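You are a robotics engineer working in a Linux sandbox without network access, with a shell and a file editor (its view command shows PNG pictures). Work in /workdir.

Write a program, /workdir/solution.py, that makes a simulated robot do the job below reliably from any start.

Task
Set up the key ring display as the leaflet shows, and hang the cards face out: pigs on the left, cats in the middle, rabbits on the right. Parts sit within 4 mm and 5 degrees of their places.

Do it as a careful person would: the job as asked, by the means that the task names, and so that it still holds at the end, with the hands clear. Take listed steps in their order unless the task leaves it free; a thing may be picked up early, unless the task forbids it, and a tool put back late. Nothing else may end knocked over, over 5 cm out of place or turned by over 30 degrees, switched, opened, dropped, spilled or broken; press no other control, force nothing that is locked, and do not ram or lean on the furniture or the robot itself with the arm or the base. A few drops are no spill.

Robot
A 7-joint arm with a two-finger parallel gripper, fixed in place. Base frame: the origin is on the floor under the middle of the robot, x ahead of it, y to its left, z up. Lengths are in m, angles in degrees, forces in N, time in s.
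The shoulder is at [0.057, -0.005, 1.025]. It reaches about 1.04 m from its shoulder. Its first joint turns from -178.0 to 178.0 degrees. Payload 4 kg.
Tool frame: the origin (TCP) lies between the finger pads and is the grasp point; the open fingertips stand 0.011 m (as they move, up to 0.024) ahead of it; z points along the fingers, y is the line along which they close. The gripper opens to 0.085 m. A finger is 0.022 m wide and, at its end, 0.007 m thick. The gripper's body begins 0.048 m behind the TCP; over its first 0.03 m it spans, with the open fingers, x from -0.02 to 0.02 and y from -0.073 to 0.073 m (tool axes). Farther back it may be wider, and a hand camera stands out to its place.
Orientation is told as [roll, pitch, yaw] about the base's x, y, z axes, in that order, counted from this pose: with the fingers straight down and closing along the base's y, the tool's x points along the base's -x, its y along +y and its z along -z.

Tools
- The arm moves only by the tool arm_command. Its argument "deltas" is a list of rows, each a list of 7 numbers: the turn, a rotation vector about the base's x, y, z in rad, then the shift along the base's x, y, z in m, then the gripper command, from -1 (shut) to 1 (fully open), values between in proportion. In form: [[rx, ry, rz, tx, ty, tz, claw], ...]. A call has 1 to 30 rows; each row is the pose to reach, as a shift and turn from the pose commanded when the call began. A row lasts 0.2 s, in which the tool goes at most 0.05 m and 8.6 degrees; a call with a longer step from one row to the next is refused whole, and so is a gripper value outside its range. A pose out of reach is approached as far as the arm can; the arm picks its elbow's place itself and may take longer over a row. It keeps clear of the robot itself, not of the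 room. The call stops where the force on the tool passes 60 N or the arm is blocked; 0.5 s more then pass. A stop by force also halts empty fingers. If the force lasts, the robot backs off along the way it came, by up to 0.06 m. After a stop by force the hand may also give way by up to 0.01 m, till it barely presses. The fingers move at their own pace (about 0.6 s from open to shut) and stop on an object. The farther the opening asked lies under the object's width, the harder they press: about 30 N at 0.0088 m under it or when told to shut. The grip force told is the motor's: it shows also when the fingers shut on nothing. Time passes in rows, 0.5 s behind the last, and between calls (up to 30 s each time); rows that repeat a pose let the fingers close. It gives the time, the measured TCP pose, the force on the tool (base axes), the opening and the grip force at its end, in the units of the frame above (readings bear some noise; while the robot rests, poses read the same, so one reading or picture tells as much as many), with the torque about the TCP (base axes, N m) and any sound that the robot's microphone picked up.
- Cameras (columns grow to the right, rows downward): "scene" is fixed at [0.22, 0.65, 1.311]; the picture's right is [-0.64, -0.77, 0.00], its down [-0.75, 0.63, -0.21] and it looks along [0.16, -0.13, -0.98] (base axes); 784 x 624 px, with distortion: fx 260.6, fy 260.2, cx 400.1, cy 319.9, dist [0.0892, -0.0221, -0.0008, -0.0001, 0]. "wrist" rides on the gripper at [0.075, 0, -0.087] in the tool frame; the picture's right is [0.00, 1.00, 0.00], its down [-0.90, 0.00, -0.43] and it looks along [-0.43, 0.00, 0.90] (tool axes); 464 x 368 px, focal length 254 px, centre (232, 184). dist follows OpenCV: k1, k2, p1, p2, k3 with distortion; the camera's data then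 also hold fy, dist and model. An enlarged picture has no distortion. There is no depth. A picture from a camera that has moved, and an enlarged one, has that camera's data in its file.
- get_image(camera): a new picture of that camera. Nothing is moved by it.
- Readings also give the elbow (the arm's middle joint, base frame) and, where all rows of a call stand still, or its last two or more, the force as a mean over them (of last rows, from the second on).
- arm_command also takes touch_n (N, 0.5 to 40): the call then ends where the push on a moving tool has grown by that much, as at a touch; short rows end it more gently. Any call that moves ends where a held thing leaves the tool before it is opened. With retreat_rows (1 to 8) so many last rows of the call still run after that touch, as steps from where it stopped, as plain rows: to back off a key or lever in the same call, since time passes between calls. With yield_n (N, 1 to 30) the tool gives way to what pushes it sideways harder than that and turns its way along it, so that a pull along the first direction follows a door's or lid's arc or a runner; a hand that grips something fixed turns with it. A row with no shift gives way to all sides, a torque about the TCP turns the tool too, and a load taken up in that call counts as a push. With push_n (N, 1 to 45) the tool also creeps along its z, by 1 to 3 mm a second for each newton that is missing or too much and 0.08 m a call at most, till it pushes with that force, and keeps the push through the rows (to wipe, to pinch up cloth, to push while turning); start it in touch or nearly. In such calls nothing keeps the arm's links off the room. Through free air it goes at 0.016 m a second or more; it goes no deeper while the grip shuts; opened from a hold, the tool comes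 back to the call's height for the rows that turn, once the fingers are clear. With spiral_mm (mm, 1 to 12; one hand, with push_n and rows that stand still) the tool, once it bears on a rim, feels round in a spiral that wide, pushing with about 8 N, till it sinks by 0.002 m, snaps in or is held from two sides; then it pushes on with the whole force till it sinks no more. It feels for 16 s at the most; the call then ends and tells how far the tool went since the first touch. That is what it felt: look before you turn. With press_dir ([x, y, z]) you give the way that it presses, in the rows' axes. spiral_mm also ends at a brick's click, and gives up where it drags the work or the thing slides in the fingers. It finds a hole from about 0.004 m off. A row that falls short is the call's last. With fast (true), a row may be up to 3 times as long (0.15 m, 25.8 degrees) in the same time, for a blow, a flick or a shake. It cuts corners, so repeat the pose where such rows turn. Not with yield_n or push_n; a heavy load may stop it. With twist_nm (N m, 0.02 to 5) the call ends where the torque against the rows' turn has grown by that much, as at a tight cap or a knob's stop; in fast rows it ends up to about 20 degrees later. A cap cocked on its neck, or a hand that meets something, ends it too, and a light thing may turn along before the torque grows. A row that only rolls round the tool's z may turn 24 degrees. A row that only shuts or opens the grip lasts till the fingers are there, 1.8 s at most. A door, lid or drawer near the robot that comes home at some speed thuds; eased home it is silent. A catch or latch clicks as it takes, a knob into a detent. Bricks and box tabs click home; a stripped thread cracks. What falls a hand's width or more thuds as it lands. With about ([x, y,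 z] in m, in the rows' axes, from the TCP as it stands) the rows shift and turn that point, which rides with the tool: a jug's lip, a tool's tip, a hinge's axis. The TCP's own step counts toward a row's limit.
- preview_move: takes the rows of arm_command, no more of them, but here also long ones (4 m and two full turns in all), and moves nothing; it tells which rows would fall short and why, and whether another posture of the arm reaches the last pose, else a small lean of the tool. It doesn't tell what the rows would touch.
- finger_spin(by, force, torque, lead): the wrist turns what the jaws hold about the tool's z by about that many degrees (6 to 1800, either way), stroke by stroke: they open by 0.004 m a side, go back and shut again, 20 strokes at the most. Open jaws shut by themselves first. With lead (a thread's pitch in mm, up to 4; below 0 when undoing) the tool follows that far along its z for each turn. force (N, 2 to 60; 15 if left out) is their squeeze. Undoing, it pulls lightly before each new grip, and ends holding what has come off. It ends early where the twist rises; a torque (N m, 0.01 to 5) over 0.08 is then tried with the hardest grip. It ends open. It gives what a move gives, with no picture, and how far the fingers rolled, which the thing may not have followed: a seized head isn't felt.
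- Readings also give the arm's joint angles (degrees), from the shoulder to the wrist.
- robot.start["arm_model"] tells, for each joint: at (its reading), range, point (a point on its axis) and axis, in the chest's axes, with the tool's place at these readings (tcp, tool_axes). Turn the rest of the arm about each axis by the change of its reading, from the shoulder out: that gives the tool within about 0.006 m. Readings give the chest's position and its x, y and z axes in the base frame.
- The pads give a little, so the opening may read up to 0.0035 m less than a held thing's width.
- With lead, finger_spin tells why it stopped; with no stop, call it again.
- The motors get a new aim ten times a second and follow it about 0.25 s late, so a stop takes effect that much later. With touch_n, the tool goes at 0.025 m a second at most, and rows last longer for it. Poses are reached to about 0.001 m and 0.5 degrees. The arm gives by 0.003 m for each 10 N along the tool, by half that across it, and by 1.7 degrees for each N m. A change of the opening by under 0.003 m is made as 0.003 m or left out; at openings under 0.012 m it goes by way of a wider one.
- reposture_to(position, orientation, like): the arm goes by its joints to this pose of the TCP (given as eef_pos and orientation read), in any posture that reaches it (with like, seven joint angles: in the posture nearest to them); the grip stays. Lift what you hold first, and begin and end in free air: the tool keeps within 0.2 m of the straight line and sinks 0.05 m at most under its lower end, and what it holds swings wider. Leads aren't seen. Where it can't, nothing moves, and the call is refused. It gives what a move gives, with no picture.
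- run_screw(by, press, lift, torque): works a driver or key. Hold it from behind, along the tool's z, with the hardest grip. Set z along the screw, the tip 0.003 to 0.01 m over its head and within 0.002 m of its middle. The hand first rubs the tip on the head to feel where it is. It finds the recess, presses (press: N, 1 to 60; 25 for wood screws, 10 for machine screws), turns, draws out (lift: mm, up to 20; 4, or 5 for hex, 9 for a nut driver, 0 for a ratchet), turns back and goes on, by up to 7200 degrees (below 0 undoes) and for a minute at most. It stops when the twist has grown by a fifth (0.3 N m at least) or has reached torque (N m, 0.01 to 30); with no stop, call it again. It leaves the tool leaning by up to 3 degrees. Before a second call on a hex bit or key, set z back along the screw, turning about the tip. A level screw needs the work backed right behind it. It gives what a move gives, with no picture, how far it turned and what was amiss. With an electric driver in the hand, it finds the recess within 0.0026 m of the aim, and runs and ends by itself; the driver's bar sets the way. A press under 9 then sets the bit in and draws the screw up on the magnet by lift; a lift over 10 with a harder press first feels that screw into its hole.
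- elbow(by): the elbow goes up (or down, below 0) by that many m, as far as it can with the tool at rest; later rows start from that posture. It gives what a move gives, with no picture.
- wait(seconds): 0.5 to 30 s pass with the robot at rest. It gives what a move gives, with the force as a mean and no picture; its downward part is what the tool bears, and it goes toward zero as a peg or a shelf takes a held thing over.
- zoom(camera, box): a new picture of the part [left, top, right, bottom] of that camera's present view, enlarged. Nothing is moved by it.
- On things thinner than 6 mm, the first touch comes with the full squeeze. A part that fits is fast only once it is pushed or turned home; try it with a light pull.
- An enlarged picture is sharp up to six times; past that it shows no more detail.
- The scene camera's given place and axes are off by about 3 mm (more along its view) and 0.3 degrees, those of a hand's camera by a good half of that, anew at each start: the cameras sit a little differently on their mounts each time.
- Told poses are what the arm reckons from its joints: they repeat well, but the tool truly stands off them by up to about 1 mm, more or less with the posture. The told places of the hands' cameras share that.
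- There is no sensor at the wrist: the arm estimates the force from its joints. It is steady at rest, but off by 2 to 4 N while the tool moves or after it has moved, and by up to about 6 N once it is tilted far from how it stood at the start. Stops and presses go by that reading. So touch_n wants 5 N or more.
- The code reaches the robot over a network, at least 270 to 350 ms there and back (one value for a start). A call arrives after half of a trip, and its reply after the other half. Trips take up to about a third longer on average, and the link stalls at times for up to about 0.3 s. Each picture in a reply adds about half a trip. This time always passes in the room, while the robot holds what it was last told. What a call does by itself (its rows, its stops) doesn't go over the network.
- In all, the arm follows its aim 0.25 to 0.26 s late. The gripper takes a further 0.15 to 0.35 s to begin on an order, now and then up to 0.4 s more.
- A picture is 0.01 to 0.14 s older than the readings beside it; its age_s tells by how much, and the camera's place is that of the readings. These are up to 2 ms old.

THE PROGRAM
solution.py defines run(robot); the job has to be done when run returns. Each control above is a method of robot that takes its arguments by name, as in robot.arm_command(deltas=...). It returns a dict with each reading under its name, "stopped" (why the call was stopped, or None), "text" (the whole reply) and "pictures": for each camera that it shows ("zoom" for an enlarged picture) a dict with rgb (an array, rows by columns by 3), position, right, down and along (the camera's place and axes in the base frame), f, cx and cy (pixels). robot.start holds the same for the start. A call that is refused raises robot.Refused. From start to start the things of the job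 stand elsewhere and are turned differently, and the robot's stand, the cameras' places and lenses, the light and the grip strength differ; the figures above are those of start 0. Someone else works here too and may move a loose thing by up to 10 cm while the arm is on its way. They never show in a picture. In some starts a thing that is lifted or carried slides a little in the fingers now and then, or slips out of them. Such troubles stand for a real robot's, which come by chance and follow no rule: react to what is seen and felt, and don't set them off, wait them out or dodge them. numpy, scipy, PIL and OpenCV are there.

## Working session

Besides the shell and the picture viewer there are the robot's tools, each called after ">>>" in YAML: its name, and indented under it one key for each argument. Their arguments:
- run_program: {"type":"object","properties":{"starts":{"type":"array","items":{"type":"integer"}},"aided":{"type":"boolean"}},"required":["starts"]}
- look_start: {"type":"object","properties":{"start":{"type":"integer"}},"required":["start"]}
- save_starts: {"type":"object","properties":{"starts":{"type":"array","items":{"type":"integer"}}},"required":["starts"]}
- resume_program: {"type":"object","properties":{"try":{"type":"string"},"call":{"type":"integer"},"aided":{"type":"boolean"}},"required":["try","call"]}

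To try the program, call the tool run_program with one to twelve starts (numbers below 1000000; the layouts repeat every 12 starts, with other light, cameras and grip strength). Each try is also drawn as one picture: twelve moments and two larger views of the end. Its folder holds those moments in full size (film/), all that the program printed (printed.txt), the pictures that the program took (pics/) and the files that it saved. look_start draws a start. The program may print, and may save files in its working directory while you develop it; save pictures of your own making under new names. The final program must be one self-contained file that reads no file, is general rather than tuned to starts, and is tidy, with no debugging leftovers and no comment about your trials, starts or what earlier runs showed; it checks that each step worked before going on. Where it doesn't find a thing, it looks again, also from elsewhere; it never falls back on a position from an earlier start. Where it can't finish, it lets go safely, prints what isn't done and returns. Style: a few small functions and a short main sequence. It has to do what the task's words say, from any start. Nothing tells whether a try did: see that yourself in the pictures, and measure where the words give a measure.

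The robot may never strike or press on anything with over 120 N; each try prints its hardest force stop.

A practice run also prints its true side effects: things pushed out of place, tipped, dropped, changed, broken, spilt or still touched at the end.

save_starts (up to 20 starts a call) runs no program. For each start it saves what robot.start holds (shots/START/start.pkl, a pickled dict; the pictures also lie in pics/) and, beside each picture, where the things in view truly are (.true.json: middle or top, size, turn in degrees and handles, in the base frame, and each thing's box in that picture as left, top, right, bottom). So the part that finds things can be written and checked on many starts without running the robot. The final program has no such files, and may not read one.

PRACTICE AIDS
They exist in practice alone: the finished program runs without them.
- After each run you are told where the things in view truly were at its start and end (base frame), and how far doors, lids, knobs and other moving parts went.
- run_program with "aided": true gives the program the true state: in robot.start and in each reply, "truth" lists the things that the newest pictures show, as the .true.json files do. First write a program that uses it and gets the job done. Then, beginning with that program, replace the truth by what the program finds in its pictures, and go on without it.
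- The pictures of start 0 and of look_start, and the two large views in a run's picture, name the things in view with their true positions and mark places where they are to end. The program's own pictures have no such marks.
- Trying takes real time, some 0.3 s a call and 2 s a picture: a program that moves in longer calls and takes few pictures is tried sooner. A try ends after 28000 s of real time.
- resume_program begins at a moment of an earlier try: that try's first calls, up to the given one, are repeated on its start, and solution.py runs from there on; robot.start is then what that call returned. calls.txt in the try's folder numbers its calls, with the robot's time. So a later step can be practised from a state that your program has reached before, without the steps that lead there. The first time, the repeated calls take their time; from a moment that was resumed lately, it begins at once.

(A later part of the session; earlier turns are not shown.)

```bash
cd /workdir && cat src/g_bench.py src/j_look.py
```

```text
# ---------------------------------------------------------------- finding things on the bench

WORK_AREA = box(1120, (-215, 380), 2000)
FLUSH, LEANING = 0.7, 12
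PEG_RIMS = MM * np.array([[((0, y, 19 * s), (0, y, 32 * s)) for y in (-2, 0, 2)] for s in (-1, 1)]
                         + [[((0, 2 * s, z), (0, 7 * s, z)) for z in (-17, 0, 17)] for s in (-1, 1)])


def lowest(shape, poses):
    """The height of the lowest corner at each pose."""
    return apply(poses[..., None, :, :] @ shape.boxes, CORNERS)[..., 2].min((-1, -2))


def within(region, points):
    return (np.abs(apply(inv(region), points)) < 1).all(-1)


def all_boxes(things, part="boxes"):
    return np.concatenate([NO_BOXES] + [getattr(thing, part) for thing in things])


def best_few(poses, scores, count):
    """The best poses that differ from each other."""
    poses, kept = poses[np.argsort(-scores)], []
    while len(poses) and len(kept) < count:
        kept.append(poses[0])
        distance, angle = apart(poses, poses[0])
        poses = poses[(distance > 0.015) | (angle > 25)]
    return np.array(kept)


def patches(view, colour, least, join, wanted, count=800):
    """Rays through the patches of a colour, most of them near a patch's middle; gaps of join pixels are closed."""
    mask = cv2.morphologyEx(np.uint8(view.map(colour, 2) > least), cv2.MORPH_CLOSE, np.ones((join, join)))
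    _, labels, stats, middles = cv2.connectedComponentsWithStats(mask)
    rows, columns = np.nonzero(labels)
    pixels, labels = np.stack([columns, rows], 1), labels[rows, columns]
    chance = wanted(view.rays(pixels)) / np.sqrt(stats[labels, cv2.CC_STAT_AREA])
    if not chance.any():
        return np.zeros((0, 3))
    drawn = rng.choice(len(pixels), count, p=chance / chance.sum())
    middles = middles[labels[drawn]]
    return view.rays(middles + (pixels[drawn] - middles) * rng.uniform(0, 1, (count, 1)) ** 2)


def tilts(kind):
    """The degrees of tilt with which a kind of thing is looked for, in turn."""
    return [LEANING] * 2 if kind in CARDS else [FLUSH, FLUSH if kind in (LEAFLET, PLINTH, *PACKING) else LEANING]


def account_for(thing, views):
    """Take what a thing hides in these views as out of sight, and its colour as explained; on a holder, that colour
    may still be a panel's."""
    for view in views:
        view.screen(thing.screens, afresh=False)
        for colour in {thing.kind.colour, "white"} if thing.kind in CARDS else {thing.kind.colour}:
            view.spend(colour, thing.boxes, 0.08 if thing.kind in PACKING else -0.2)


def standing_out(poses, views):
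    """For pegs at these poses: how much darker they are than what lies past their ends and sides, at the least.
    The shadow at the foot of a block looks like a peg in all but this."""
    total, count = np.zeros((2, len(poses), len(PEG_RIMS)))
    for view in views:
        _, index, seen = view.project(poses @ turn(Z, heading(origin(inv(poses) @ view.camera))), PEG_RIMS.reshape(-1, 3))
        light, seen = view.features[2].take(index).reshape(-1, 4, 3, 2), seen.reshape(-1, 4, 3, 2).all(3)
        total += (np.minimum(light[..., 1] - light[..., 0], 0.5) * seen).sum(2)
        count += seen.sum(2)
    return (total / (count + 0.5)).min(1)


class Bench:
    """What is known of the bench: the frame of the kit's board, the things on and around it, the part that each
    finished step has placed, and the tool poses at which something has failed."""

    def __init__(self, frame):
        self.frame, self.things, self.placed, self.failures = frame, [], {}, []

    def all(self, kind):
        return [thing for thing in self.things if thing.kind is kind]

    def one(self, kind):
        if not self.all(kind):
            raise Trouble(f"the {kind.shape.name} is not to be seen")
        return self.all(kind)[0]

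    def boxes(self, *without, part="boxes"):
        return all_boxes([thing for thing in self.things if thing not in without], part)

    def ground(self):
        return self.frame @ [BOARD, TABLE]

    def obstacles(self, *without):
        return np.concatenate([self.ground(), self.frame @ WALLS, self.boxes(*without)])

    def reframe(self):
        """Set the frame of the board by its holders, if they stand as packed."""
        seen, packed = origin(np.array([self.one(kind).pose for kind in PACKING])), origin(np.array(list(PACKING.values())))
        twist = turn(Z, heading(seen[1:].mean(0) - seen[0]) - heading(packed[1:].mean(0) - packed[0]))
        frame = shift(seen.mean(0)) @ twist @ shift(-packed.mean(0))
        if norm(apply(frame, packed) - seen, axis=1).max() < 6 * MM:
            self.frame = frame

    def display(self):
        """The broad parts of the display so far, and all of them as one thing."""
        broad = {step: part for step, part in self.placed.items() if step.kind in (PLINTH, POST, PANEL, HEADER)}
        shape = joined(*[(step.kind.shape, step.pose) for step in broad])
        return broad.values(), Thing(Kind(shape, "red wood", 1, [EYE], least=(0.45, 0, 0)), level(self.one(PLINTH).pose))

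    def stand(self, T):
        """Take the display to stand at this pose, with all its parts in their places."""
        for step, part in self.placed.items():
            part.pose = T @ step.rest

    def homes(self, kind):
        """The poses in which a kind of part is packed."""
        if kind in LAID_OUT:
            return self.frame @ np.reshape(LAID_OUT[kind], (-1, 4, 4))
        holder, poses, _ = SLOTS[kind]
        return self.one(holder).pose @ poses @ (at(y=-3.3) @ turn(X, 6) if kind in CARDS else EYE)

    def floor(self):
        """The boxes that things can lie on."""
        return np.concatenate([self.ground(), all_boxes([thing for thing in self.things if thing.kind in (PLINTH, *PACKING)])])

    def holds(self, points):
        """Which points are on the part of the bench where things may lie."""
        behind = [within(thing.pose @ box(440, (0, 400), 1000), points) for thing in self.all(LEAFLET)]
        return within(self.frame @ WORK_AREA, points) & ~np.any(behind, 0)

    def floor_points(self):
        """A grid of points just over all on which things may lie."""
        eye = origin(self.frame) + 20 * Z
        ways = origin(self.frame @ products(at(x=np.arange(-550, 551, 22)), at(y=np.arange(-180, 331, 22)))) - eye
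        points = eye + ways * entering(eye, ways, self.floor())[:, None] + 5 * MM * Z
        return points[self.holds(points)]

    def bears(self, thing):
        """Whether a thing rests on something, and is not sunk into the bench."""
        over, beside = (clearance(thing.boxes[None], boxes)[0] for boxes in (self.ground(), self.boxes(thing)))
        return over > -6.5 * MM and min(over, beside) < 6.5 * MM

    def credit(self, thing, views):
        """By how much the views, each by itself, bear a thing out better than they must. One that cuts into others
        needs more."""
        cuts = clearance(thing.boxes[None], self.boxes(thing))[0] < -6 * MM
        shares = [best_fit(thing.kind, thing.pose, [view], leeway(1, 1, 1, 1), searching=False)[1][0] for view in views]
        return np.mean(shares) - (0.75 if cuts else 0.58) - (not self.bears(thing))

    def guesses(self, kind, view, tilt):
        """Poses in which a thing would lie, give or take some degrees of tilt, where the view shows its colour."""
        def reach(rays, height):
            return view.eye + rays * ((height - view.eye[2]) / rays[:, 2])[:, None]

        rays = np.concatenate([patches(view, kind.colour, *rule, lambda rays: self.holds(reach(rays, self.frame[2, 3])))
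                               for rule in ((0.1, 7), (0.05, 55))])
        tilts = turn(X, rng.standard_t(3, len(rays)) * tilt) @ turn(Y, rng.standard_t(3, len(rays)) * tilt / 2)
        poses = turn(Z, rng.uniform(0, 360, len(rays))) @ tilts @ rng.choice(kind.lies, len(rays))
        heights = view.eye[2] + rays[:, 2] * np.minimum(entering(view.eye, rays, self.floor()), 2)
        lifts = -lowest(kind.shape, poses)
        tops = lifts * (kind in (POST, PANEL))
        poses[:, :3, 3] = reach(rays, heights + lifts + tops) - tops[:, None] * Z
        return poses

    def search(self, kind, views, tilt=FLUSH, hints=NO_BOXES):
        """Look all over the views for one more thing of a kind."""
        poses = self.homes(kind) if kind is LEAFLET else np.concatenate([self.guesses(kind, view, tilt) for view in views])
        if not len(poses):
            return None

        def bonus(poses):
            return 3 * len(views) * standing_out(poses, views) if kind is PEG else 0

        poses = np.concatenate([hints, best_few(poses, match(kind.shape, poses, views, 4 * MM) + bonus(poses), 10)])
        poses, scores = climb(kind.shape, poses, views, leeway(tilt, 10, 10, 4 + tilt / 4))
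        poses = best_few(poses, scores + bonus(poses), max(8 // len(kind.alike), 1) if tilt > FLUSH else 1)
        found = fit(kind, products(poses, kind.alike), views, leeway(tilt / 2, 3, 3, 2))
        return None if found is None or kind is PEG and standing_out(found[None], views)[0] < 0.15 else settled(kind, found)

    def missing(self):
        return [kind for kind in KINDS if len(self.all(kind)) < kind.count]

    def add(self, thing, views):
        self.things.append(thing)
        account_for(thing, views)

    def seek(self, views, kinds=KINDS):
        """Add the missing things that the views show, flush on what bears them or else leaning. Gives those things."""
        count = len(self.things)
        for kind in kinds:
            for tilt in tilts(kind) * kind.count:
                if kind in self.missing() and (found := self.search(kind, views, tilt)) is not None:
                    self.add(Thing(kind, found, kind in MARKS), views)
        return self.things[count:]

    def find(self, kind, starts, views, spread):
        """Add a thing of this kind at each of the starts where the views show one."""
        for start in starts[np.argsort(-match(kind.shape, starts, views, 2 * MM))]:
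            if len(self.all(kind)) < kind.count and agreement(kind, start, views)[1] > 0.5 * kind.least[1]:
                found = fit(kind, [start] * 2, views, spread)
                if found is not None:
                    self.add(Thing(kind, settled(kind, found), kind is HEADER), views)


# ---------------------------------------------------------------- looking

UNKNOWN = np.array([box(1000, 500, (0, 110)), box(1300, (200, 450), (0, 280))])
DISPLAY_FRONT = products(at(x=np.arange(-120, 121, 60)), at(z=np.arange(0, 241, 60)), at(y=-50))
PEG_TIP = np.array([((2.4, y, 25), Z) for y in (-1.5, -0.5, 0.5, 1.5)]
                   + [((0, 3.94 * s, z), s * Y) for s in (-1, 1) for z in (13, 17, 21)])


def surface_of(thing, most=60):
    """Some points on a thing, and the normals times areas that go with them."""
    spots = thing.kind.shape.spots
    spots = spots[rng.permutation(len(spots))[:most]]
    return apply(thing.pose, spots[:, 0]), spots[:, 1] @ thing.pose[:3, :3].T


def lettering(header, view):
    """How much the view looks like the text "little charms", upright on the front of a header at this pose."""
    x, z = np.meshgrid(np.arange(-80, 80.1, 1), np.arange(-20, 20.1, 1))
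    points = np.stack([x, np.full(x.shape, -7.5), z], -1).reshape(-1, 3) * MM
    seen = view.sees(HEADER.shape, header, points).reshape(x.shape)
    letters, ascenders, gap = np.abs(z) < 6, np.abs(z - 10.5) < 2, (np.abs(z) < 6) & (np.abs(x + 16) < 4)
    if seen[letters].mean() < 0.4 or unit(origin(header) - view.eye) @ header[:3, 1] < 0.25:
        return 0
    light = view.features[2].take(view.project(header[None], points)[1][0]).reshape(x.shape)
    ink = seen & (light > np.percentile(light[seen], 35) + 0.25)

    def inked(zone):
        return ink[zone].sum() / max(seen[zone].sum(), 1)

    upright = 2 * (inked(ascenders) - inked(ascenders[::-1, ::-1])) - inked(gap) + inked(gap[::-1, ::-1])
    return inked(letters) + upright - 3 * max(inked(z > 15), inked(z < -15)) - 0.05


def legibility(kind, T, view):
    """How clearly the view shows the marks of a part at this pose: 0 where they would be out of sight."""
    if kind is HEADER:
        return lettering(T, view)
    *_, share, strength, length = edge_misses(MARKS[kind][1], T, view, 0.6 * MM)
    return length @ (strength * np.exp(-share ** 2) - 0.3) / (length.sum() + 30)


class Lookout:
    """Keeps what is known of the bench up to date, with the hand's camera."""

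    def __init__(self, arm):
        self.arm, self.camera, self.bench, self.surveys = arm, HandCamera(arm), Bench(AHEAD), 0

    def obstacles(self):
        return self.bench.obstacles(self.arm.held)

    def close_up(self, thing, points=None):
        return self.camera.close_up(thing.corners if points is None else points, self.bench.boxes(thing, part="screens"))

    def best_views(self, tools, points, areas, least_room):
        """Those of these tool poses from which a surface shows, the best first."""
        arm, screens = self.arm, self.bench.boxes(self.arm.held, part="screens")
        worth = -0.1 * efforts(tools[:, None], self.obstacles())[1].min(1) - np.array([0.3, 0.001]) @ apart(tools, arm.tool)
        room = clearance(tools[:, None] @ arm.boxes(), np.concatenate([self.obstacles(), STAND]))
        possible = np.isfinite(worth) & (room >= least_room)
        sight = np.array([self.camera.sight(tool, points, areas, np.concatenate([screens, tool @ arm.screens()]))
                          for tool in tools[possible]])
        order = np.argsort(-worth[possible] - sight / sight.max(initial=0.01))
        return tools[possible][order[sight[order] > 0.03]]

    def visit(self, points, areas, unlike=(), count=400):
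        """Go to where a surface shows well, from another side than in any views given. Gives whether there is such a place."""
        ways = unit(unit(rng.normal(size=(count, 3)) * [1, 1, 0]) - Z * np.tan(rng.uniform(0.5, 1.5, (count, 1))))
        distances = np.maximum(1.3 * np.ptp(points, axis=0).max(), 0.17) + rng.uniform(0, 0.12, (count, 1))
        tools = self.camera.aimed(points.mean(0), ways, distances, rng.normal(size=(count, 3)))
        for view in unlike:
            tools = tools[unit(origin(tools @ self.camera.lens) - points.mean(0)) @ unit(view.eye - points.mean(0)) < 0.85]
        return any(self.arm.reach(tool, self.obstacles()) for tool in self.best_views(tools, points, areas, 0.03)[:5])

    def examine(self, thing):
        """Look for a thing anew in close views from two sides, however it may lie. Where it isn't there after all,
        it is struck off. Gives whether it is kept."""
        bench, kind, views = self.bench, thing.kind, []
        for _ in range(2):
            if self.visit(*surface_of(thing), views):
                views.append(self.close_up(thing, np.concatenate(thing.corners + CORNERS[:, None] * 0.015)))
        if not views:
            return True
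        bench.things.remove(thing)
        for other in bench.things:
< truncated lines 289-291 >
...r in found]
        if max(credits, default=0) > 0:
            thing.pose = found[np.argmax(credits)].pose
            bench.things.append(thing)
        return thing in bench.things

    def gather(self, views):
        """Add the missing things that the views show and a close look bears out."""
        for _ in range(3):
            if all([self.examine(thing) for thing in self.bench.seek(views) if thing.kind in GRIPS]):
                break

    def sight(self, thing, views, mm):
        """Add a close view of a thing from here to the views, and set its pose by them. Gives how far it has moved."""
        views.append(self.close_up(thing))
        try:
            moved = refit(thing, views, mm)
            if agreement(thing.kind, thing.pose, views[-1:])[0] < 0.45 or not self.bench.bears(thing):
                raise Trouble(f"the {thing.kind.shape.name} has been moved")
            return moved
        except Trouble:
            thing.lost = True
            raise

    def inspect(self, thing, mm):
        """Look closely at a thing from where it shows well."""
        self.visit(*surface_of(thing))
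        self.sight(thing, [], mm)

    def read(self, thing):
        """Look at the two sides of a part that may bear its marks till they show, to tell which way round it is."""
        kind, views, (points, areas) = thing.kind, [], surface_of(thing, 999)
        normal = thing.pose[:3, :3] @ MARKS[kind][0]
        for side in sorted((normal, -normal), key=lambda side: side @ (origin(thing.pose) - SHOULDER)):
            on_side = unit(areas) @ side > 0.9
            if thing.doubtful and self.visit(points[on_side], areas[on_side]):
                self.sight(thing, views, 3)
                scores = np.array([[legibility(kind, T, view) for view in views] for T in thing.pose @ kind.alike])
                best = scores.sum(1).argmax()
                thing.pose, thing.doubtful = thing.pose @ kind.alike[best], scores[best, -1] < 0.3

    def check_store(self, thing):
        """Take a round thing that stands in its holder to be where the holder is seen to have it: being large, the
        holder shows better how far off it is. Gives whether the thing is such a one."""
        place = place_of(self.bench, thing)
        if place.base is not PEG_BLOCK:
            return False
        refit(self.bench.one(PEG_BLOCK), [self.close_up(self.bench.one(PEG_BLOCK))], 3)
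        thing.pose = located(self.bench, place.drawn).turned_like(thing.pose)
        return True

    def check_hold(self):
        """See how the held thing sits in the fingers. Gives how far that has changed."""
        arm, thing = self.arm, self.arm.held
        close = HANDLING[thing.kind].doubt * np.repeat([np.radians(1), MM], 3)
        spreads = [close, np.append(close[:3] * [1, 5, 1], [4 * MM, close[4], 4 * MM]), np.array([0.05, 0.17, 0.05, 0.01, MM, 0.01])]
        sight = origin(thing.pose) - origin(arm.tool @ self.camera.lens)
        axes = facing(sight, np.cross(arm.tool[:3, 1], sight))[:3, :3]
        moved = track(thing, thing.kind, [self.close_up(thing)], spreads, axes)
        arm.take(thing)
        return moved

    def peek(self, holder, point, out, count=200):
        """Shift the hand till it has a good view of a mouth from another side, and take that view."""
        across = facing(out, X + 0.3 * Y + 0.1 * Z, origin(holder.pose @ shift(point)))
        ring = origin(across @ SPINS[::2] @ at(x=13, z=1))
        steps = np.clip(rng.normal(size=(count, 6)), -1.3, 1.3) * rng.uniform(0.3, 1, (count, 1)) * np.repeat([0.22, 0.05], 3)
        ways = nudged(self.arm.tool, steps[:, None] * np.linspace([0], [1], 11))
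        room = clearance((ways[:, 1:, None] @ self.arm.boxes()).reshape(count, -1, 4, 4), self.obstacles(), 9 * MM)
        rays = unit(origin(ways[:, [0, -1]] @ self.camera.lens) - origin(across))
        parallax = norm(rays[:, 0] - rays[:, 1], axis=1) * (room > 8 * MM)
        tools = ways[parallax > min(0.2, 0.4 * parallax.max()), -1]
        for tool in self.best_views(tools, ring, np.tile(out, (len(ring), 1)), 8 * MM) if len(tools) else []:
            if np.abs(reaching(tool, self.arm.joints) - self.arm.joints).max() < 25:
                self.arm.line(tool)
                break
        return self.close_up(holder, apply(across, CORNERS * [0.04, 0.04, 0]))

    def follow(self, point, mm=2.5):
        """See from here where the display stands. Where it tips, it is taken to have shifted as it has at the point."""
        parts, whole = self.bench.display()
        local = inv(whole.pose) @ shift(point)
        views = [self.camera.close_up(whole.corners, self.bench.boxes(*parts, part="screens"))]
        with suppress(Hidden):
            track(whole, in_sight(whole, views), views, [slack(whole.kind, mm) * k for k in (1, 2, 4)], enough=0.6)
            self.bench.stand(shift(origin(whole.pose @ local) - origin(level(whole.pose) @ local)) @ level(whole.pose))

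    def follow_place(self, place):
        """Move a place in the display along with the display."""
        if place.drawn in STEPS:
            self.follow(origin(place.pose))
            place.pose = located(self.bench, place.drawn).pose

    def check_mouths(self, place):
        """Look at the mouths of a place from two sides, and move the place to where they are."""
        start = self.arm.tool
        self.follow_place(place)
        for holder, point in place.mouths:
            views = [self.close_up(holder), self.peek(holder, point, place.out)]
            self.arm.go(start)
            with suppress(Trouble if holder.kind is POST else Hidden):
                refit(holder, views, 1.3)
            place.pose = located(self.bench, place.drawn).pose

    def gauge(self, peg, place):
        """Find a peg in the display by its dark tip. Gives how far it is out of its hole, or None if the tip is hidden."""
        peg.pose = place.rest
        view = self.close_up(peg)
        tip, outward = np.swapaxes(PEG_TIP @ facing(Z, -origin(inv(peg.pose) @ view.camera))[:3, :3].T, 0, 1)
        if not view.project(place.pose @ sagging(np.array([0, 3.0])), (tip + 1.5 * outward) * MM)[2].all():
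            return None
        out, aside = np.reshape(np.meshgrid(np.arange(-0.6, 7, 0.2), np.arange(-6, 6.1, 0.5)), (2, -1))
        poses = place.pose @ sagging(out, aside)
        scores = darkness(view, poses, tip, outward)
        FITLOG(PEG, peg.pose, poses[scores.argmax()], [view], np.array([scores.max(), out[scores.argmax()]]), True, peg.pose[:3, :3])
        if scores.max() < 0.15:
            raise Trouble("a peg is not in its hole")
        peg.pose = poses[scores.argmax()]
        return out[scores.argmax()] * MM

    def looseness(self, steps):
        """How far the pegs of these steps are out of their holes, as far as three places show them."""
        outs = dict.fromkeys(steps)
        for _ in range(3):
            unseen = [step for step in steps if outs[step] is None]
            if unseen:
                tips = np.array([located(self.bench, step).rest @ at(z=25) for step in unseen])
                self.visit(origin(tips), unit(tips[:, :3, 1] + tips[:, :3, 2]))
                self.follow(origin(tips).mean(0))
                outs.update({step: self.gauge(self.bench.placed[step], located(self.bench, step)) for step in unseen})
        return {step: out or 0 for step, out in outs.items()}

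    def check_seat(self, thing, place):
        """See that a thing which has been let go at a place has stayed there."""
        thing.pose = landing(thing.kind, place.pose)
        if not place.mouths:
            self.inspect(thing, 6)
            return
        self.follow_place(place)
        thing.pose = place.rest
        if thing.kind is PEG and place.drawn in STEPS:
            self.gauge(thing, place)
            return
        refit(thing, [self.close_up(thing)], 2)
        if not place.has(thing):
            raise Trouble(f"the {thing.kind.shape.name} does not sit right")

    def overlook(self, middle):
        """Go to where the bench shows round so many mm right of its middle, each time a little differently.
        Gives whether there is a way."""
        spread = np.linspace(0.5 * min(self.surveys, 1), 1.5, 40)
        a, b, up, yaw, tilt = rng.normal(size=(5, 40)) * np.array([[40], [50], [15], [25], [8]]) * spread
        eyes = self.bench.frame @ at(middle + a, b - 110, 480 + up) @ turn(Z, 90 + yaw) @ turn(Y, tilt - 30) @ turn(X, 180)
        tools, obstacles = eyes @ shift(-origin(self.camera.lens)), np.concatenate([self.obstacles(), self.bench.frame @ UNKNOWN])
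        return any(self.arm.reach(tool, obstacles) for tool in tools[efforts(tools[:, None])[1].min(1) < 2][:8])

    def find_board(self):
        """Find the kit's board with the scene camera, or else with the hand's."""
        frame = board_frame(self.arm.robot.get_image(camera="scene")["pictures"]["scene"])
        for middle in (0, 150, -150):
            if frame is None and self.overlook(middle):
                frame = board_frame(self.camera.wide_picture())
        if frame is None:
            raise Trouble("the kit is not to be seen")
        self.bench.frame = level(frame)

    def survey(self):
        """Take pictures of the whole bench, and of the display from its front."""
        arm, bench = self.arm, self.bench
        if not arm.held:
            arm.fingers(OPEN)
        pictures = [self.camera.wide_picture() for middle in (380, 80, -250) if self.overlook(middle)]
        if not pictures:
            raise Trouble("the arm found no way to look at the bench")
        if self.camera.white is None:
            self.camera.calibrate(white_of([picture["rgb"] for picture in pictures]))
        if len(bench.placed) > 3:
            front = bench.placed[STEPS[0]].pose @ DISPLAY_FRONT
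            if self.visit(origin(front), -front[:, :3, 1]):
                pictures.append(self.camera.wide_picture())
        self.surveys += 1
        return [self.camera.view(picture, arm.screens()) for picture in pictures]

    def confirm(self, thing, views):
        """Whether a known thing is still where it was, as far as the views can tell."""
        for view in views:
            view.screen(self.bench.boxes(thing, self.arm.held, part="screens"))
        trial = replace(thing)
        try:
            return (agreement(thing.kind, thing.pose, views)[2] < 0.02
                    or refit(trial, views, 2) < 5 * MM and slid(thing.kind, trial.pose, views) is trial.pose)
        except Trouble as trouble:
            return isinstance(trouble, Hidden)

    def still_there(self, step):
        """Whether a close look shows the part of a step in the display."""
        part = self.bench.placed[step]
        for _ in range(2):
            try:
                self.visit(*surface_of(part))
                self.check_seat(part, located(self.bench, step))
                return True
            except Trouble:
                part.pose = located(self.bench, step).rest
        return False

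    def check_display(self, views):
        """Find the display again, and strike off the parts that have left it: any that holds no later one, and
        that the views don't bear out."""
        bench, (parts, whole) = self.bench, self.bench.display()
        for view in views:
            view.screen(bench.boxes(*parts, self.arm.held, part="screens"))
        starts = [whole.pose] * 2
        if agreement(whole.kind, whole.pose, views)[0] < 0.5:
            starts += [T for T in [bench.search(PLINTH, views) for _ in range(3)] if T is not None]
        found = fit(whole.kind, starts, views, slack(whole.kind, 4))
        bench.stand(level(whole.pose if found is None else found))
        for step in reversed(STEPS[1:]):
            if step in bench.placed and not any(earlier is step for later in bench.placed for earlier, _ in later.mouths):
                part = bench.placed[step]
                for view in views:
                    view.screen(bench.boxes(part, self.arm.held, part="screens"))
                edges, colour, share = agreement(part.kind, part.pose, views)
                if not (min(edges, colour) > 0.6 and share > 0.05 or self.still_there(step)):
                    bench.things.remove(bench.placed.pop(step))

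    def take_stock(self, views):
        """Keep the things that are still there, and find the others: first where they belong, then anywhere."""
        bench = self.bench
        sure = [self.arm.held, *bench.placed.values()]
        known, bench.things = [thing for thing in bench.things if thing in sure or self.confirm(thing, views)], []
        for view in views:
            view.screen(NO_BOXES)
        for thing in known:
            bench.add(thing, views * (thing is not self.arm.held))
        for spread, kind in itertools.product((leeway(0.1, 1, 4, 2), leeway(0.1, 3, 10, 6)), PACKING):
            bench.find(kind, bench.homes(kind), views, spread)
        bench.seek(views, PACKING)
        bench.reframe()
        for kind in (HEADER, PANEL, POST, PEG, *CARDS, FINIAL):
            bench.find(kind, bench.homes(kind), views, leeway(2 if kind in CARDS else 1, 1, 2, 1))
        for kind in bench.missing():
            if bench.placed and kind in GRIPS:
                bench.find(kind, np.array([place.rest for place in places_for(bench, kind, STEPS)]), views, slack(kind, 3))
        self.gather(views)

    def rummage(self, views):
        """Look for what is missing in the patches of the bench that the views show worst, the largest first."""
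        bench, points = self.bench, self.bench.floor_points()
        unseen = 1 / (1 + sum(view.project(EYE[None], points)[2][0] for view in views)) ** 3
        near = norm(points[:, None] - points, axis=2) < 0.12
        for _ in range(4):
            patch = near[(near @ unseen).argmax()]
            if bench.missing() and self.visit(points[patch], unseen[patch, None] * Z):
                view = self.camera.view(self.camera.wide_picture(), self.arm.screens())
                for thing in bench.things:
                    account_for(thing, [view])
                self.gather([view])
            unseen[patch] *= 0.01

    def look_over(self):
        """Find all things on the bench, from more places if need be, and see which steps are done."""
        bench = self.bench
        if not bench.things:
            self.find_board()
        views = self.survey()
        if len(bench.placed) == 1:
            bench.placed.clear()
        if bench.placed:
            self.check_display(views)
        self.take_stock(views)
        bench.placed[STEPS[0]] = bench.one(PLINTH)
        if bench.missing() and bench.one(LEAFLET):
            self.rummage(views)
        for step in STEPS[1:]:
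            for thing in bench.all(step.kind):
                if thing not in (self.arm.held, *bench.placed.values()) and located(bench, step).has(thing):
                    bench.placed.setdefault(step, thing)
        bench.stand(level(bench.one(PLINTH).pose))
```

```bash
cd /workdir && cat src/k_handle.py; sed -n 82,90p src/j_look.py
```

```text
# ---------------------------------------------------------------- handling

GOOD_ENOUGH = 5.0
LIGHT_SQUEEZE = 2.2 * MM
LOOSE = 2 * MM


class Handler:
    """Picks things up and puts them in their places."""

    def __init__(self, eyes):
        self.eyes, self.arm, self.camera, self.bench = eyes, eyes.arm, eyes.camera, eyes.bench
        self.width, self.misses = OPEN, {}

    def plan_pick(self, things, goals):
        """The thing, grip, tool pose and posture with which one of the things gets to a goal best, or None."""
        best = (np.inf, None)
        for with_rests in (False, True):
            for thing in things:
                ways = options(self.bench, self.camera, thing, place_of(self.bench, thing), GRIPS[thing.kind], False)
                if ways.costs.min() < best[0]:
                    _, onward, postures = stages(self.bench, self.camera, thing, goals, rests(self.bench, thing) if with_rests else [])
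                    costs, tools, joints = ways.best(postures)
                    k = (costs + onward).argmin()
                    best = min(best, (costs[k] + onward[k], (thing, GRIPS[thing.kind][k], tools[k], joints[k])), key=itemgetter(0))
            if best[0] < GOOD_ENOUGH:
                break
        return best[1]

    def plan_put(self, goals):
        """The best place to go on to with the held thing as it sits in the fingers, and the tool pose there.
        A doubtful thing does not go into the display."""
        thing, grip = self.arm.held, Grip(inv(self.arm.hold), self.width, 0)
        for with_rests in (False, True):
            between = rests(self.bench, thing) if with_rests else []
            costs, tools, _ = zip(*[options(self.bench, self.camera, thing, place, [grip], True).best(self.arm.joints)
                                    for place in goals + between])
            costs = np.ravel(costs) + np.minimum(stages(self.bench, self.camera, thing, goals, between)[0], 50)
            costs[0] += np.inf if thing.doubtful and goals[0].drawn in STEPS else 0
            if costs.min() < GOOD_ENOUGH:
                break
        if np.isinf(costs.min()):
            raise Trouble(f"there is no place for the {thing.kind.shape.name} as it is held")
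        return (goals + between)[costs.argmin()], tools[costs.argmin()][0]

    def pick(self, thing, grip, tool, posture):
        """Take a thing and lift it out. Nothing is taken where a close look shows that the grip won't do."""
        arm, bench = self.arm, self.bench
        (back,), (lifted,) = hand_way(place_of(bench, thing), tool[None])
        arm.fingers(grip.width + PLAY)
        arm.travel(back[-1], bench.obstacles(), [tool, lifted[-1]], posture)
        relative, views = inv(thing.pose) @ tool, []
        for mm in (0.7, 0.5) if self.eyes.check_store(thing) else (3, 1):
            if self.eyes.sight(thing, views, mm) > 8 * MM:
                return
            place, planned, tool = place_of(bench, thing), tool, thing.pose @ relative
            if np.isinf(hand_costs(bench, thing, place, tool[None], [grip.width], False)[0]):
                bench.failures.append(planned)
                return
            tool = shift(-Z * min(self.misses.get(thing, 0), 3) * 0.6 * MM) @ tool
            arm.go(tool @ at(z=-28))
        if grip.width + PLAY > OPEN:
            tool = self.scoop(thing.pose, grip.width, tool)
        if not (arm.feel(tool, tool[:3, 2], 4 * MM) or apart(arm.tool, tool)[0] < 3 * MM) or not self.grasp(thing, grip):
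            self.misses[thing] = self.misses.get(thing, 0) + 1
            self.withdraw(thing.kind)
            raise Trouble(f"the {thing.kind.shape.name} could not be taken")
        if arm.line(shift(place.out * (place.depth + HANDLING[thing.kind].lift * MM)) @ arm.tool, 8 * MM):
            raise Trouble(f"the {thing.kind.shape.name} did not come out")
        self.eyes.check_hold()

    def scoop(self, T, width, tool):
        """Get the fingers round a board at T that is nearly as wide as they open: lean the hand so that one finger
        goes down first, push the board flush with it, and let the other down. Gives the tool pose for the grip then."""
        inward, up = T[:3, 2] * np.copysign(1, T[2, 2]), T[:3, 1] * -np.sign(T[:3, 1] @ tool[:3, 2])
        edge = facing(up, np.cross(inward, up), origin(T) - inward * width / 2)
        poses = [edge @ at(y=over, z=height) @ turn(X, lean) @ inv(edge) @ tool
                 for over, height, lean in ((-3, 20, 7), (-3, 7, 7), (2.5, 7, 7), (4, 7, 0), (4.3, 0, 0))]
        self.arm.go(poses[0])
        self.arm.follow(np.concatenate([straight(A, B, 2 * MM, 1) for A, B in zip(poses, poses[1:])]), touch_n=10)
        return poses[-1]

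    def grasp(self, thing, grip):
        """Close the fingers on a thing. Gives whether they hold it."""
        self.width = grip.width
        self.arm.fingers(grip.width - HANDLING[thing.kind].squeeze * MM)
        if -4 * MM < self.arm.width - grip.width < 2.5 * MM and self.arm.reply["gripper_force"] > 2:
            seen = inv(self.arm.tool) @ Place(thing.kind, thing.pose).turned_like(self.arm.tool @ inv(grip.pose))
            thing.pose = self.arm.tool @ nudged(inv(grip.pose), step_between(inv(grip.pose), seen) * [0, 1, 0, 1, 0, 1])
            self.arm.gripped = self.arm.width
            self.arm.take(thing)
        return self.arm.held is thing

    def withdraw(self, kind, *first):
        """Go on through any poses given, let go, and draw the hand back, all without a pause."""
        arm, last = self.arm, first[-1] if first else self.arm.tool
        poses = np.array([*first, last, last, last, *straight(last, last @ at(z=-HANDLING[kind].back), 8 * MM)])
        arm.held = None
        arm.rows(step_between(arm.tool, poses), np.where(np.arange(len(poses)) > len(first), self.width + PLAY, arm.asked))

    def tool_at(self, place, gap):
        """The tool pose with which the held thing is out of the mouth of a place by gap."""
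        return shift((place.depth + gap) * place.out) @ place.turned_like(self.arm.tool @ self.arm.hold) @ inv(self.arm.hold)

    def short_of(self, place):
        """How far the held thing still has to go into a place."""
        return (origin(self.arm.tool @ self.arm.hold) - origin(place.pose)) @ place.out

    def lower(self, place, aside):
        """Bring the held thing into a place, feeling its way. Gives whether it got there."""
        legs = [(-5 * MM, MM)] * (place.depth > 0.012) + [(4 * MM - place.depth, 4 * MM)] * (not 0 < place.depth <= 0.012)
        legs += [(-place.depth - HANDLING[place.kind].press * MM, MM)]
        all(self.arm.feel(shift(aside) @ self.tool_at(place, gap), -place.out, 1.2 * pace) for gap, pace in legs)
        return self.short_of(place) < (min(0.45 * place.depth, 5 * MM) if place.mouths else 0.01)

    def slide(self, place, aside):
        """Let the held panel down its grooves, with a light grip that keeps it from jamming. Gives whether it got so
        near its seat that it will sink there by itself."""
        entered = self.arm.feel(shift(aside) @ self.tool_at(place, -14 * MM), -place.out, 1.8 * MM)
        if self.eyes.check_hold() < 3 * MM and entered:
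            self.arm.fingers(self.width - 3 * MM)
            self.arm.feel(shift(aside) @ self.tool_at(place, -place.depth - 3 * MM), -place.out, 3 * MM, 9)
        return self.short_of(place) < 0.02

    def on_rim(self, place, stood):
        """Whether the held peg has stayed out of its hole, and pushed the display from where it stood."""
        self.eyes.follow_place(place)
        FITLOG(None, 'push left %.1f yield %.1f' % (self.short_of(place) / MM, (stood - origin(place.pose)) @ place.out / MM), *[0] * 5)
        return (stood - origin(place.pose)) @ place.out > 1.1 * MM or self.short_of(place) > 9.2 * MM

    def wiggle(self, place):
        """Circle with the held peg against the rim of its hole, widest the way that the camera judges worst."""
        closing, share = self.arm.tool[:3, 1], np.linspace([0], [1], 17)[1:]
        circles = 2.4 * np.sin(4 * np.pi * share) * unit(np.cross(closing, place.out)) + np.cos(4 * np.pi * share) * closing
        self.arm.follow(shift(np.sin(np.pi * share) ** 0.5 * circles * MM) @ self.arm.tool)

    def push(self, place, aside):
        """Start the held peg in its hole, with a light grip that lets it turn into line. The display gives way before
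        the arm feels it, so the camera tells whether the peg has gone in."""
        started = shift(aside) @ self.tool_at(place, -4 * MM)
        self.arm.fingers(self.width - LIGHT_SQUEEZE)
        self.eyes.follow_place(place)
        stood = origin(place.pose)
        self.arm.line(started, 2 * MM, touch_n=12)
        if self.on_rim(place, stood):
            self.wiggle(place)
            return not self.on_rim(place, stood)
        return True

    def way_home(self, place, tool, left):
        """Tool poses that push a peg on by what is left of its way, and a little more."""
        return straight(tool, shift(-(left + MM) * place.out) @ tool, 2.5 * MM)

    def reseat(self, step):
        """Take a peg that has worked loose by its tip, raise that into line with the hole, and push it home again."""
        arm, peg, place = self.arm, self.bench.placed[step], located(self.bench, step)
        costs, tools, _ = options(self.bench, self.camera, peg, place, GRIPS[PEG], True).best()
        if np.isinf(costs.min()):
            raise Trouble("a loose peg can't be reached")
        self.width, relative = GRIPS[PEG][costs.argmin()].width, inv(place.pose) @ tools[costs.argmin()]
        arm.fingers(self.width + PLAY)
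        arm.travel(place.pose @ relative @ at(z=-40), self.eyes.obstacles(), [place.pose @ relative])
        self.eyes.follow_place(place)
        if (out := self.eyes.gauge(peg, place)) is None:
            return
        arm.go(shift(origin(peg.pose @ at(z=25)) - origin(place.pose @ at(z=25))) @ place.pose @ relative, 8 * MM)
        arm.fingers(self.width - LIGHT_SQUEEZE)
        in_line = place.pose @ at(y=-1, z=out / MM) @ relative
        self.withdraw(PEG, *straight(arm.tool, in_line, 2.5 * MM), *self.way_home(place, in_line, out))
        peg.pose = place.rest

    def firm_pegs(self):
        """Push home the pegs that two looks show to be well out: one that has just been seen so, and those under
        cards, which creep out while the display is leant on."""
        placed = self.bench.placed
        suspects = [step for step in placed if step.kind is PEG and apart(placed[step].pose, located(self.bench, step).rest)[0] > LOOSE]
        first = self.eyes.looseness(suspects + [step.mouths[0][0] for step in placed if step.kind in CARDS])
        second = self.eyes.looseness([step for step in first if first[step] > LOOSE])
        for step in second:
            if first[step] + second[step] > 2 * LOOSE:
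                self.reseat(step)

    def insert(self, place, miss):
        """Try to bring the held thing into a place and let it go there, aiming so far to the side that the camera
        judges worst. Gives whether it went in."""
        aside = miss * unit(np.cross(self.arm.tool[:3, 1], place.out) + 0.25 * rng.normal(size=3))
        aside -= (aside @ place.out) * place.out
        if place.mouths:
            self.arm.go(shift(aside) @ self.tool_at(place, 9 * MM))
            self.eyes.check_hold()
            self.arm.go(shift(aside) @ self.tool_at(place, 4 * MM))
        firm, pushed = self.arm.asked, place.kind is PEG and place.drawn in STEPS
        if (self.push if pushed else self.slide if place.depth > 0.05 else self.lower)(place, aside):
            self.withdraw(place.kind, *self.way_home(place, self.arm.tool, self.short_of(place)) if pushed else [])
        elif self.arm.asked != firm:
            self.arm.fingers(firm)
        return not self.arm.held

    def put(self, place, tool):
        """Set the held thing into a place. It stays in the hand where it has slid so that the way has to be planned anew."""
        arm, thing = self.arm, self.arm.held
        (back,), (lifted,) = hand_way(place, tool[None])
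        arm.travel(lifted[-1], self.eyes.obstacles(), [tool, back[-1]])
        if self.eyes.check_hold() > 4 * MM:
            return
        for miss in np.array([0, 1.3, -1.3, 0.3, 2.6, -2.6] if place.mouths else [0]) * MM:
            self.eyes.check_mouths(place)
            if self.insert(place, miss):
                break
            arm.line(self.tool_at(place, HANDLING[thing.kind].lift * MM), 5 * MM)
        else:
            raise Trouble(f"the {thing.kind.shape.name} did not go in")
        self.eyes.check_seat(thing, place)

    @contextmanager
    def trying(self, tool):
        """Note the tool pose of a step that fails, so that another one is preferred from then on."""
        try:
            yield
        except Trouble as trouble:
            self.bench.failures += [tool] * (not isinstance(trouble, Slipped))
            raise

    def bring(self, things, goals):
        """Take one of the things to one of the goals, by way of rests if need be. Gives the thing, or None if none
        can be gripped."""
        arm = self.arm
        for _ in range(16):
            if arm.held:
                things, (place, tool) = [arm.held], self.plan_put(goals)
                with self.trying(tool):
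                    self.put(place, tool)
                if place in goals and not arm.held:
                    return things[0]
            else:
                for thing in things:
                    if thing.doubtful:
                        self.eyes.read(thing)
                plan = self.plan_pick(things, goals)
                if not plan:
                    return None
                with self.trying(plan[2]):
                    self.pick(*plan)
        raise Trouble(f"the {things[0].kind.shape.name} does not get to its place")

    def park(self, thing, shunned=NO_BOXES):
        """Put a thing out of the way. Gives whether that could be done."""
        places = rests(self.bench, thing, shunned)
        return bool(places and self.bring([thing], places))

    def set_down(self, thing):
        """Lower the held thing onto the freest spot of the board, however it sits in the fingers, and let go."""
        arm, bench = self.arm, self.bench
        tools = products(bench.frame @ SPOTS[::2], SPINS[::3], facing(-Z, X))
        tools = shift(Z * (bench.frame[2, 3] - apply(tools[0] @ arm.boxes(), CORNERS)[..., 2].min())) @ tools
        worth = clearance(tools[:, None] @ arm.boxes(), bench.boxes(thing), 0.06) - 0.02 * efforts(tools[:, None])[1].min(1)
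        worth -= 0.1 * norm(origin(tools) - origin(bench.frame), axis=1)
        for tool in tools[np.argsort(-worth)[:8]]:
            if arm.reach(shift(0.05 * Z) @ tool, self.eyes.obstacles(), [tool]):
                arm.feel(shift(-0.03 * Z) @ tool, -Z, 3 * MM)
                self.withdraw(thing.kind)
                bench.things.remove(thing)
                return

    def shove(self, thing, count=1500):
        """Draw a thing into the open with the shut fingertips pressed on it. Gives whether there is a way."""
        arm, bench = self.arm, self.bench
        points, areas = surface_of(thing, 999)
        points = points[unit(areas)[:, 2] > 0.6]
        if place_of(bench, thing).mouths or not len(points):
            return False
        tools = facing(rng.normal(size=(count, 3)) * 0.35 - Z, rng.normal(size=(count, 3)), rng.choice(points, count))
        moves = shift(rng.normal(size=(count, 1, 3)) * [0.05, 0.05, 0] * np.linspace([0], [1], 7))
        tools = tools @ shift(-Z * fingertip(0))
        ways = np.concatenate([(tools @ at(z=-50))[:, None], moves @ tools[:, None]], 1)
        room = clearance((moves[:, :, None] @ thing.boxes).reshape(count * 7, -1, 4, 4), bench.boxes(thing), 0.05).reshape(count, -1)
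        ends = origin(moves[:, -1] @ thing.pose)
        worth = room[:, -1] - 0.2 * norm(ends - origin(plinth_goal(bench) @ at(y=-100)), axis=1) - 0.3 * norm(origin(tools) - origin(thing.pose), axis=1)
        worth[(room.min(1) < min(room[0, 0], 0.01) - 2 * MM) | ~within(bench.frame @ box(1000, (-150, 300), 2000), ends)] = -np.inf
        worth[clearance((ways[:, :, None] @ hand_boxes(0)).reshape(count, -1, 4, 4), bench.boxes(thing)) < 2 * MM] = -np.inf
        worth -= 0.01 * efforts(ways[:, [0, 1, -1]], bench.obstacles(thing))[1].min(1)
        if np.isinf(worth.max()):
            return False
        above, first, *_, last = ways[worth.argmax()]
        arm.fingers(0)
        arm.travel(above, bench.obstacles(), [first, last])
        arm.feel(shift(-5 * MM * Z) @ first, unit(origin(first) - origin(above)), 3 * MM, 5)
        arm.line(shift(origin(last) - origin(first)) @ arm.tool, 5 * MM, push_n=5, press_dir=[0, 0, -1])
        arm.line(arm.tool @ at(z=-50), 10 * MM)
        thing.pose = shift((origin(last) - origin(first)) / 2) @ thing.pose
        if not self.eyes.examine(thing):
            raise Trouble(f"the {thing.kind.shape.name} has gone astray")
        return True

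    def loose(self, kinds=GRIPS):
        return [thing for thing in self.bench.things if thing.kind in kinds and thing not in self.bench.placed.values()]

    def free(self, things, goal):
        """Move away a loose neighbour that keeps the hand from these things or from their goal, or else shove one of them."""
        bench, bodies = self.bench, np.concatenate([all_boxes(things), goal.pose @ goal.kind.shape.boxes])
        zones = shift(np.array([origin(thing.pose) for thing in (*things, goal)])) @ box(160, 160, 400)
        others = [other for other in self.loose() if other not in things and clearance(other.boxes[None], zones)[0] < 0]
        others.sort(key=lambda other: clearance(other.boxes[None], bodies, 0.1)[0])
        everything, bench.things = bench.things, [thing for thing in bench.things if thing not in others]
        culprits = others if others and self.plan_pick(things, [goal]) else []
        bench.things = everything
        if not (any(self.park(other, zones) for other in culprits) or any(map(self.shove, culprits + things))):
            raise Trouble(f"the {things[0].kind.shape.name} can't be reached")

    def carry_out(self, step):
        """Do one step of the leaflet."""
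        for _ in range(6):
            things = self.loose([step.kind])
            if not things:
                raise Trouble(f"a {step.kind.shape.name} is not to be seen")
            goal = located(self.bench, step)
            done = self.bring(things, [goal])
            if done:
                self.bench.placed[step] = done
                return
            self.free(things, goal)
        raise Trouble(f"the {step.kind.shape.name} can't be reached")


            return True
        bench.things.remove(thing)
        for other in bench.things:
            account_for(other, views)
        found = [Thing(kind, T) for tilt in tilts(kind) if (T := bench.search(kind, views, tilt, thing.pose[None])) is not None]
        credits = [bench.credit(other, views) for other in found]
        if max(credits, default=0) > 0:
            thing.pose = found[np.argmax(credits)].pose
            bench.things.append(thing)
```

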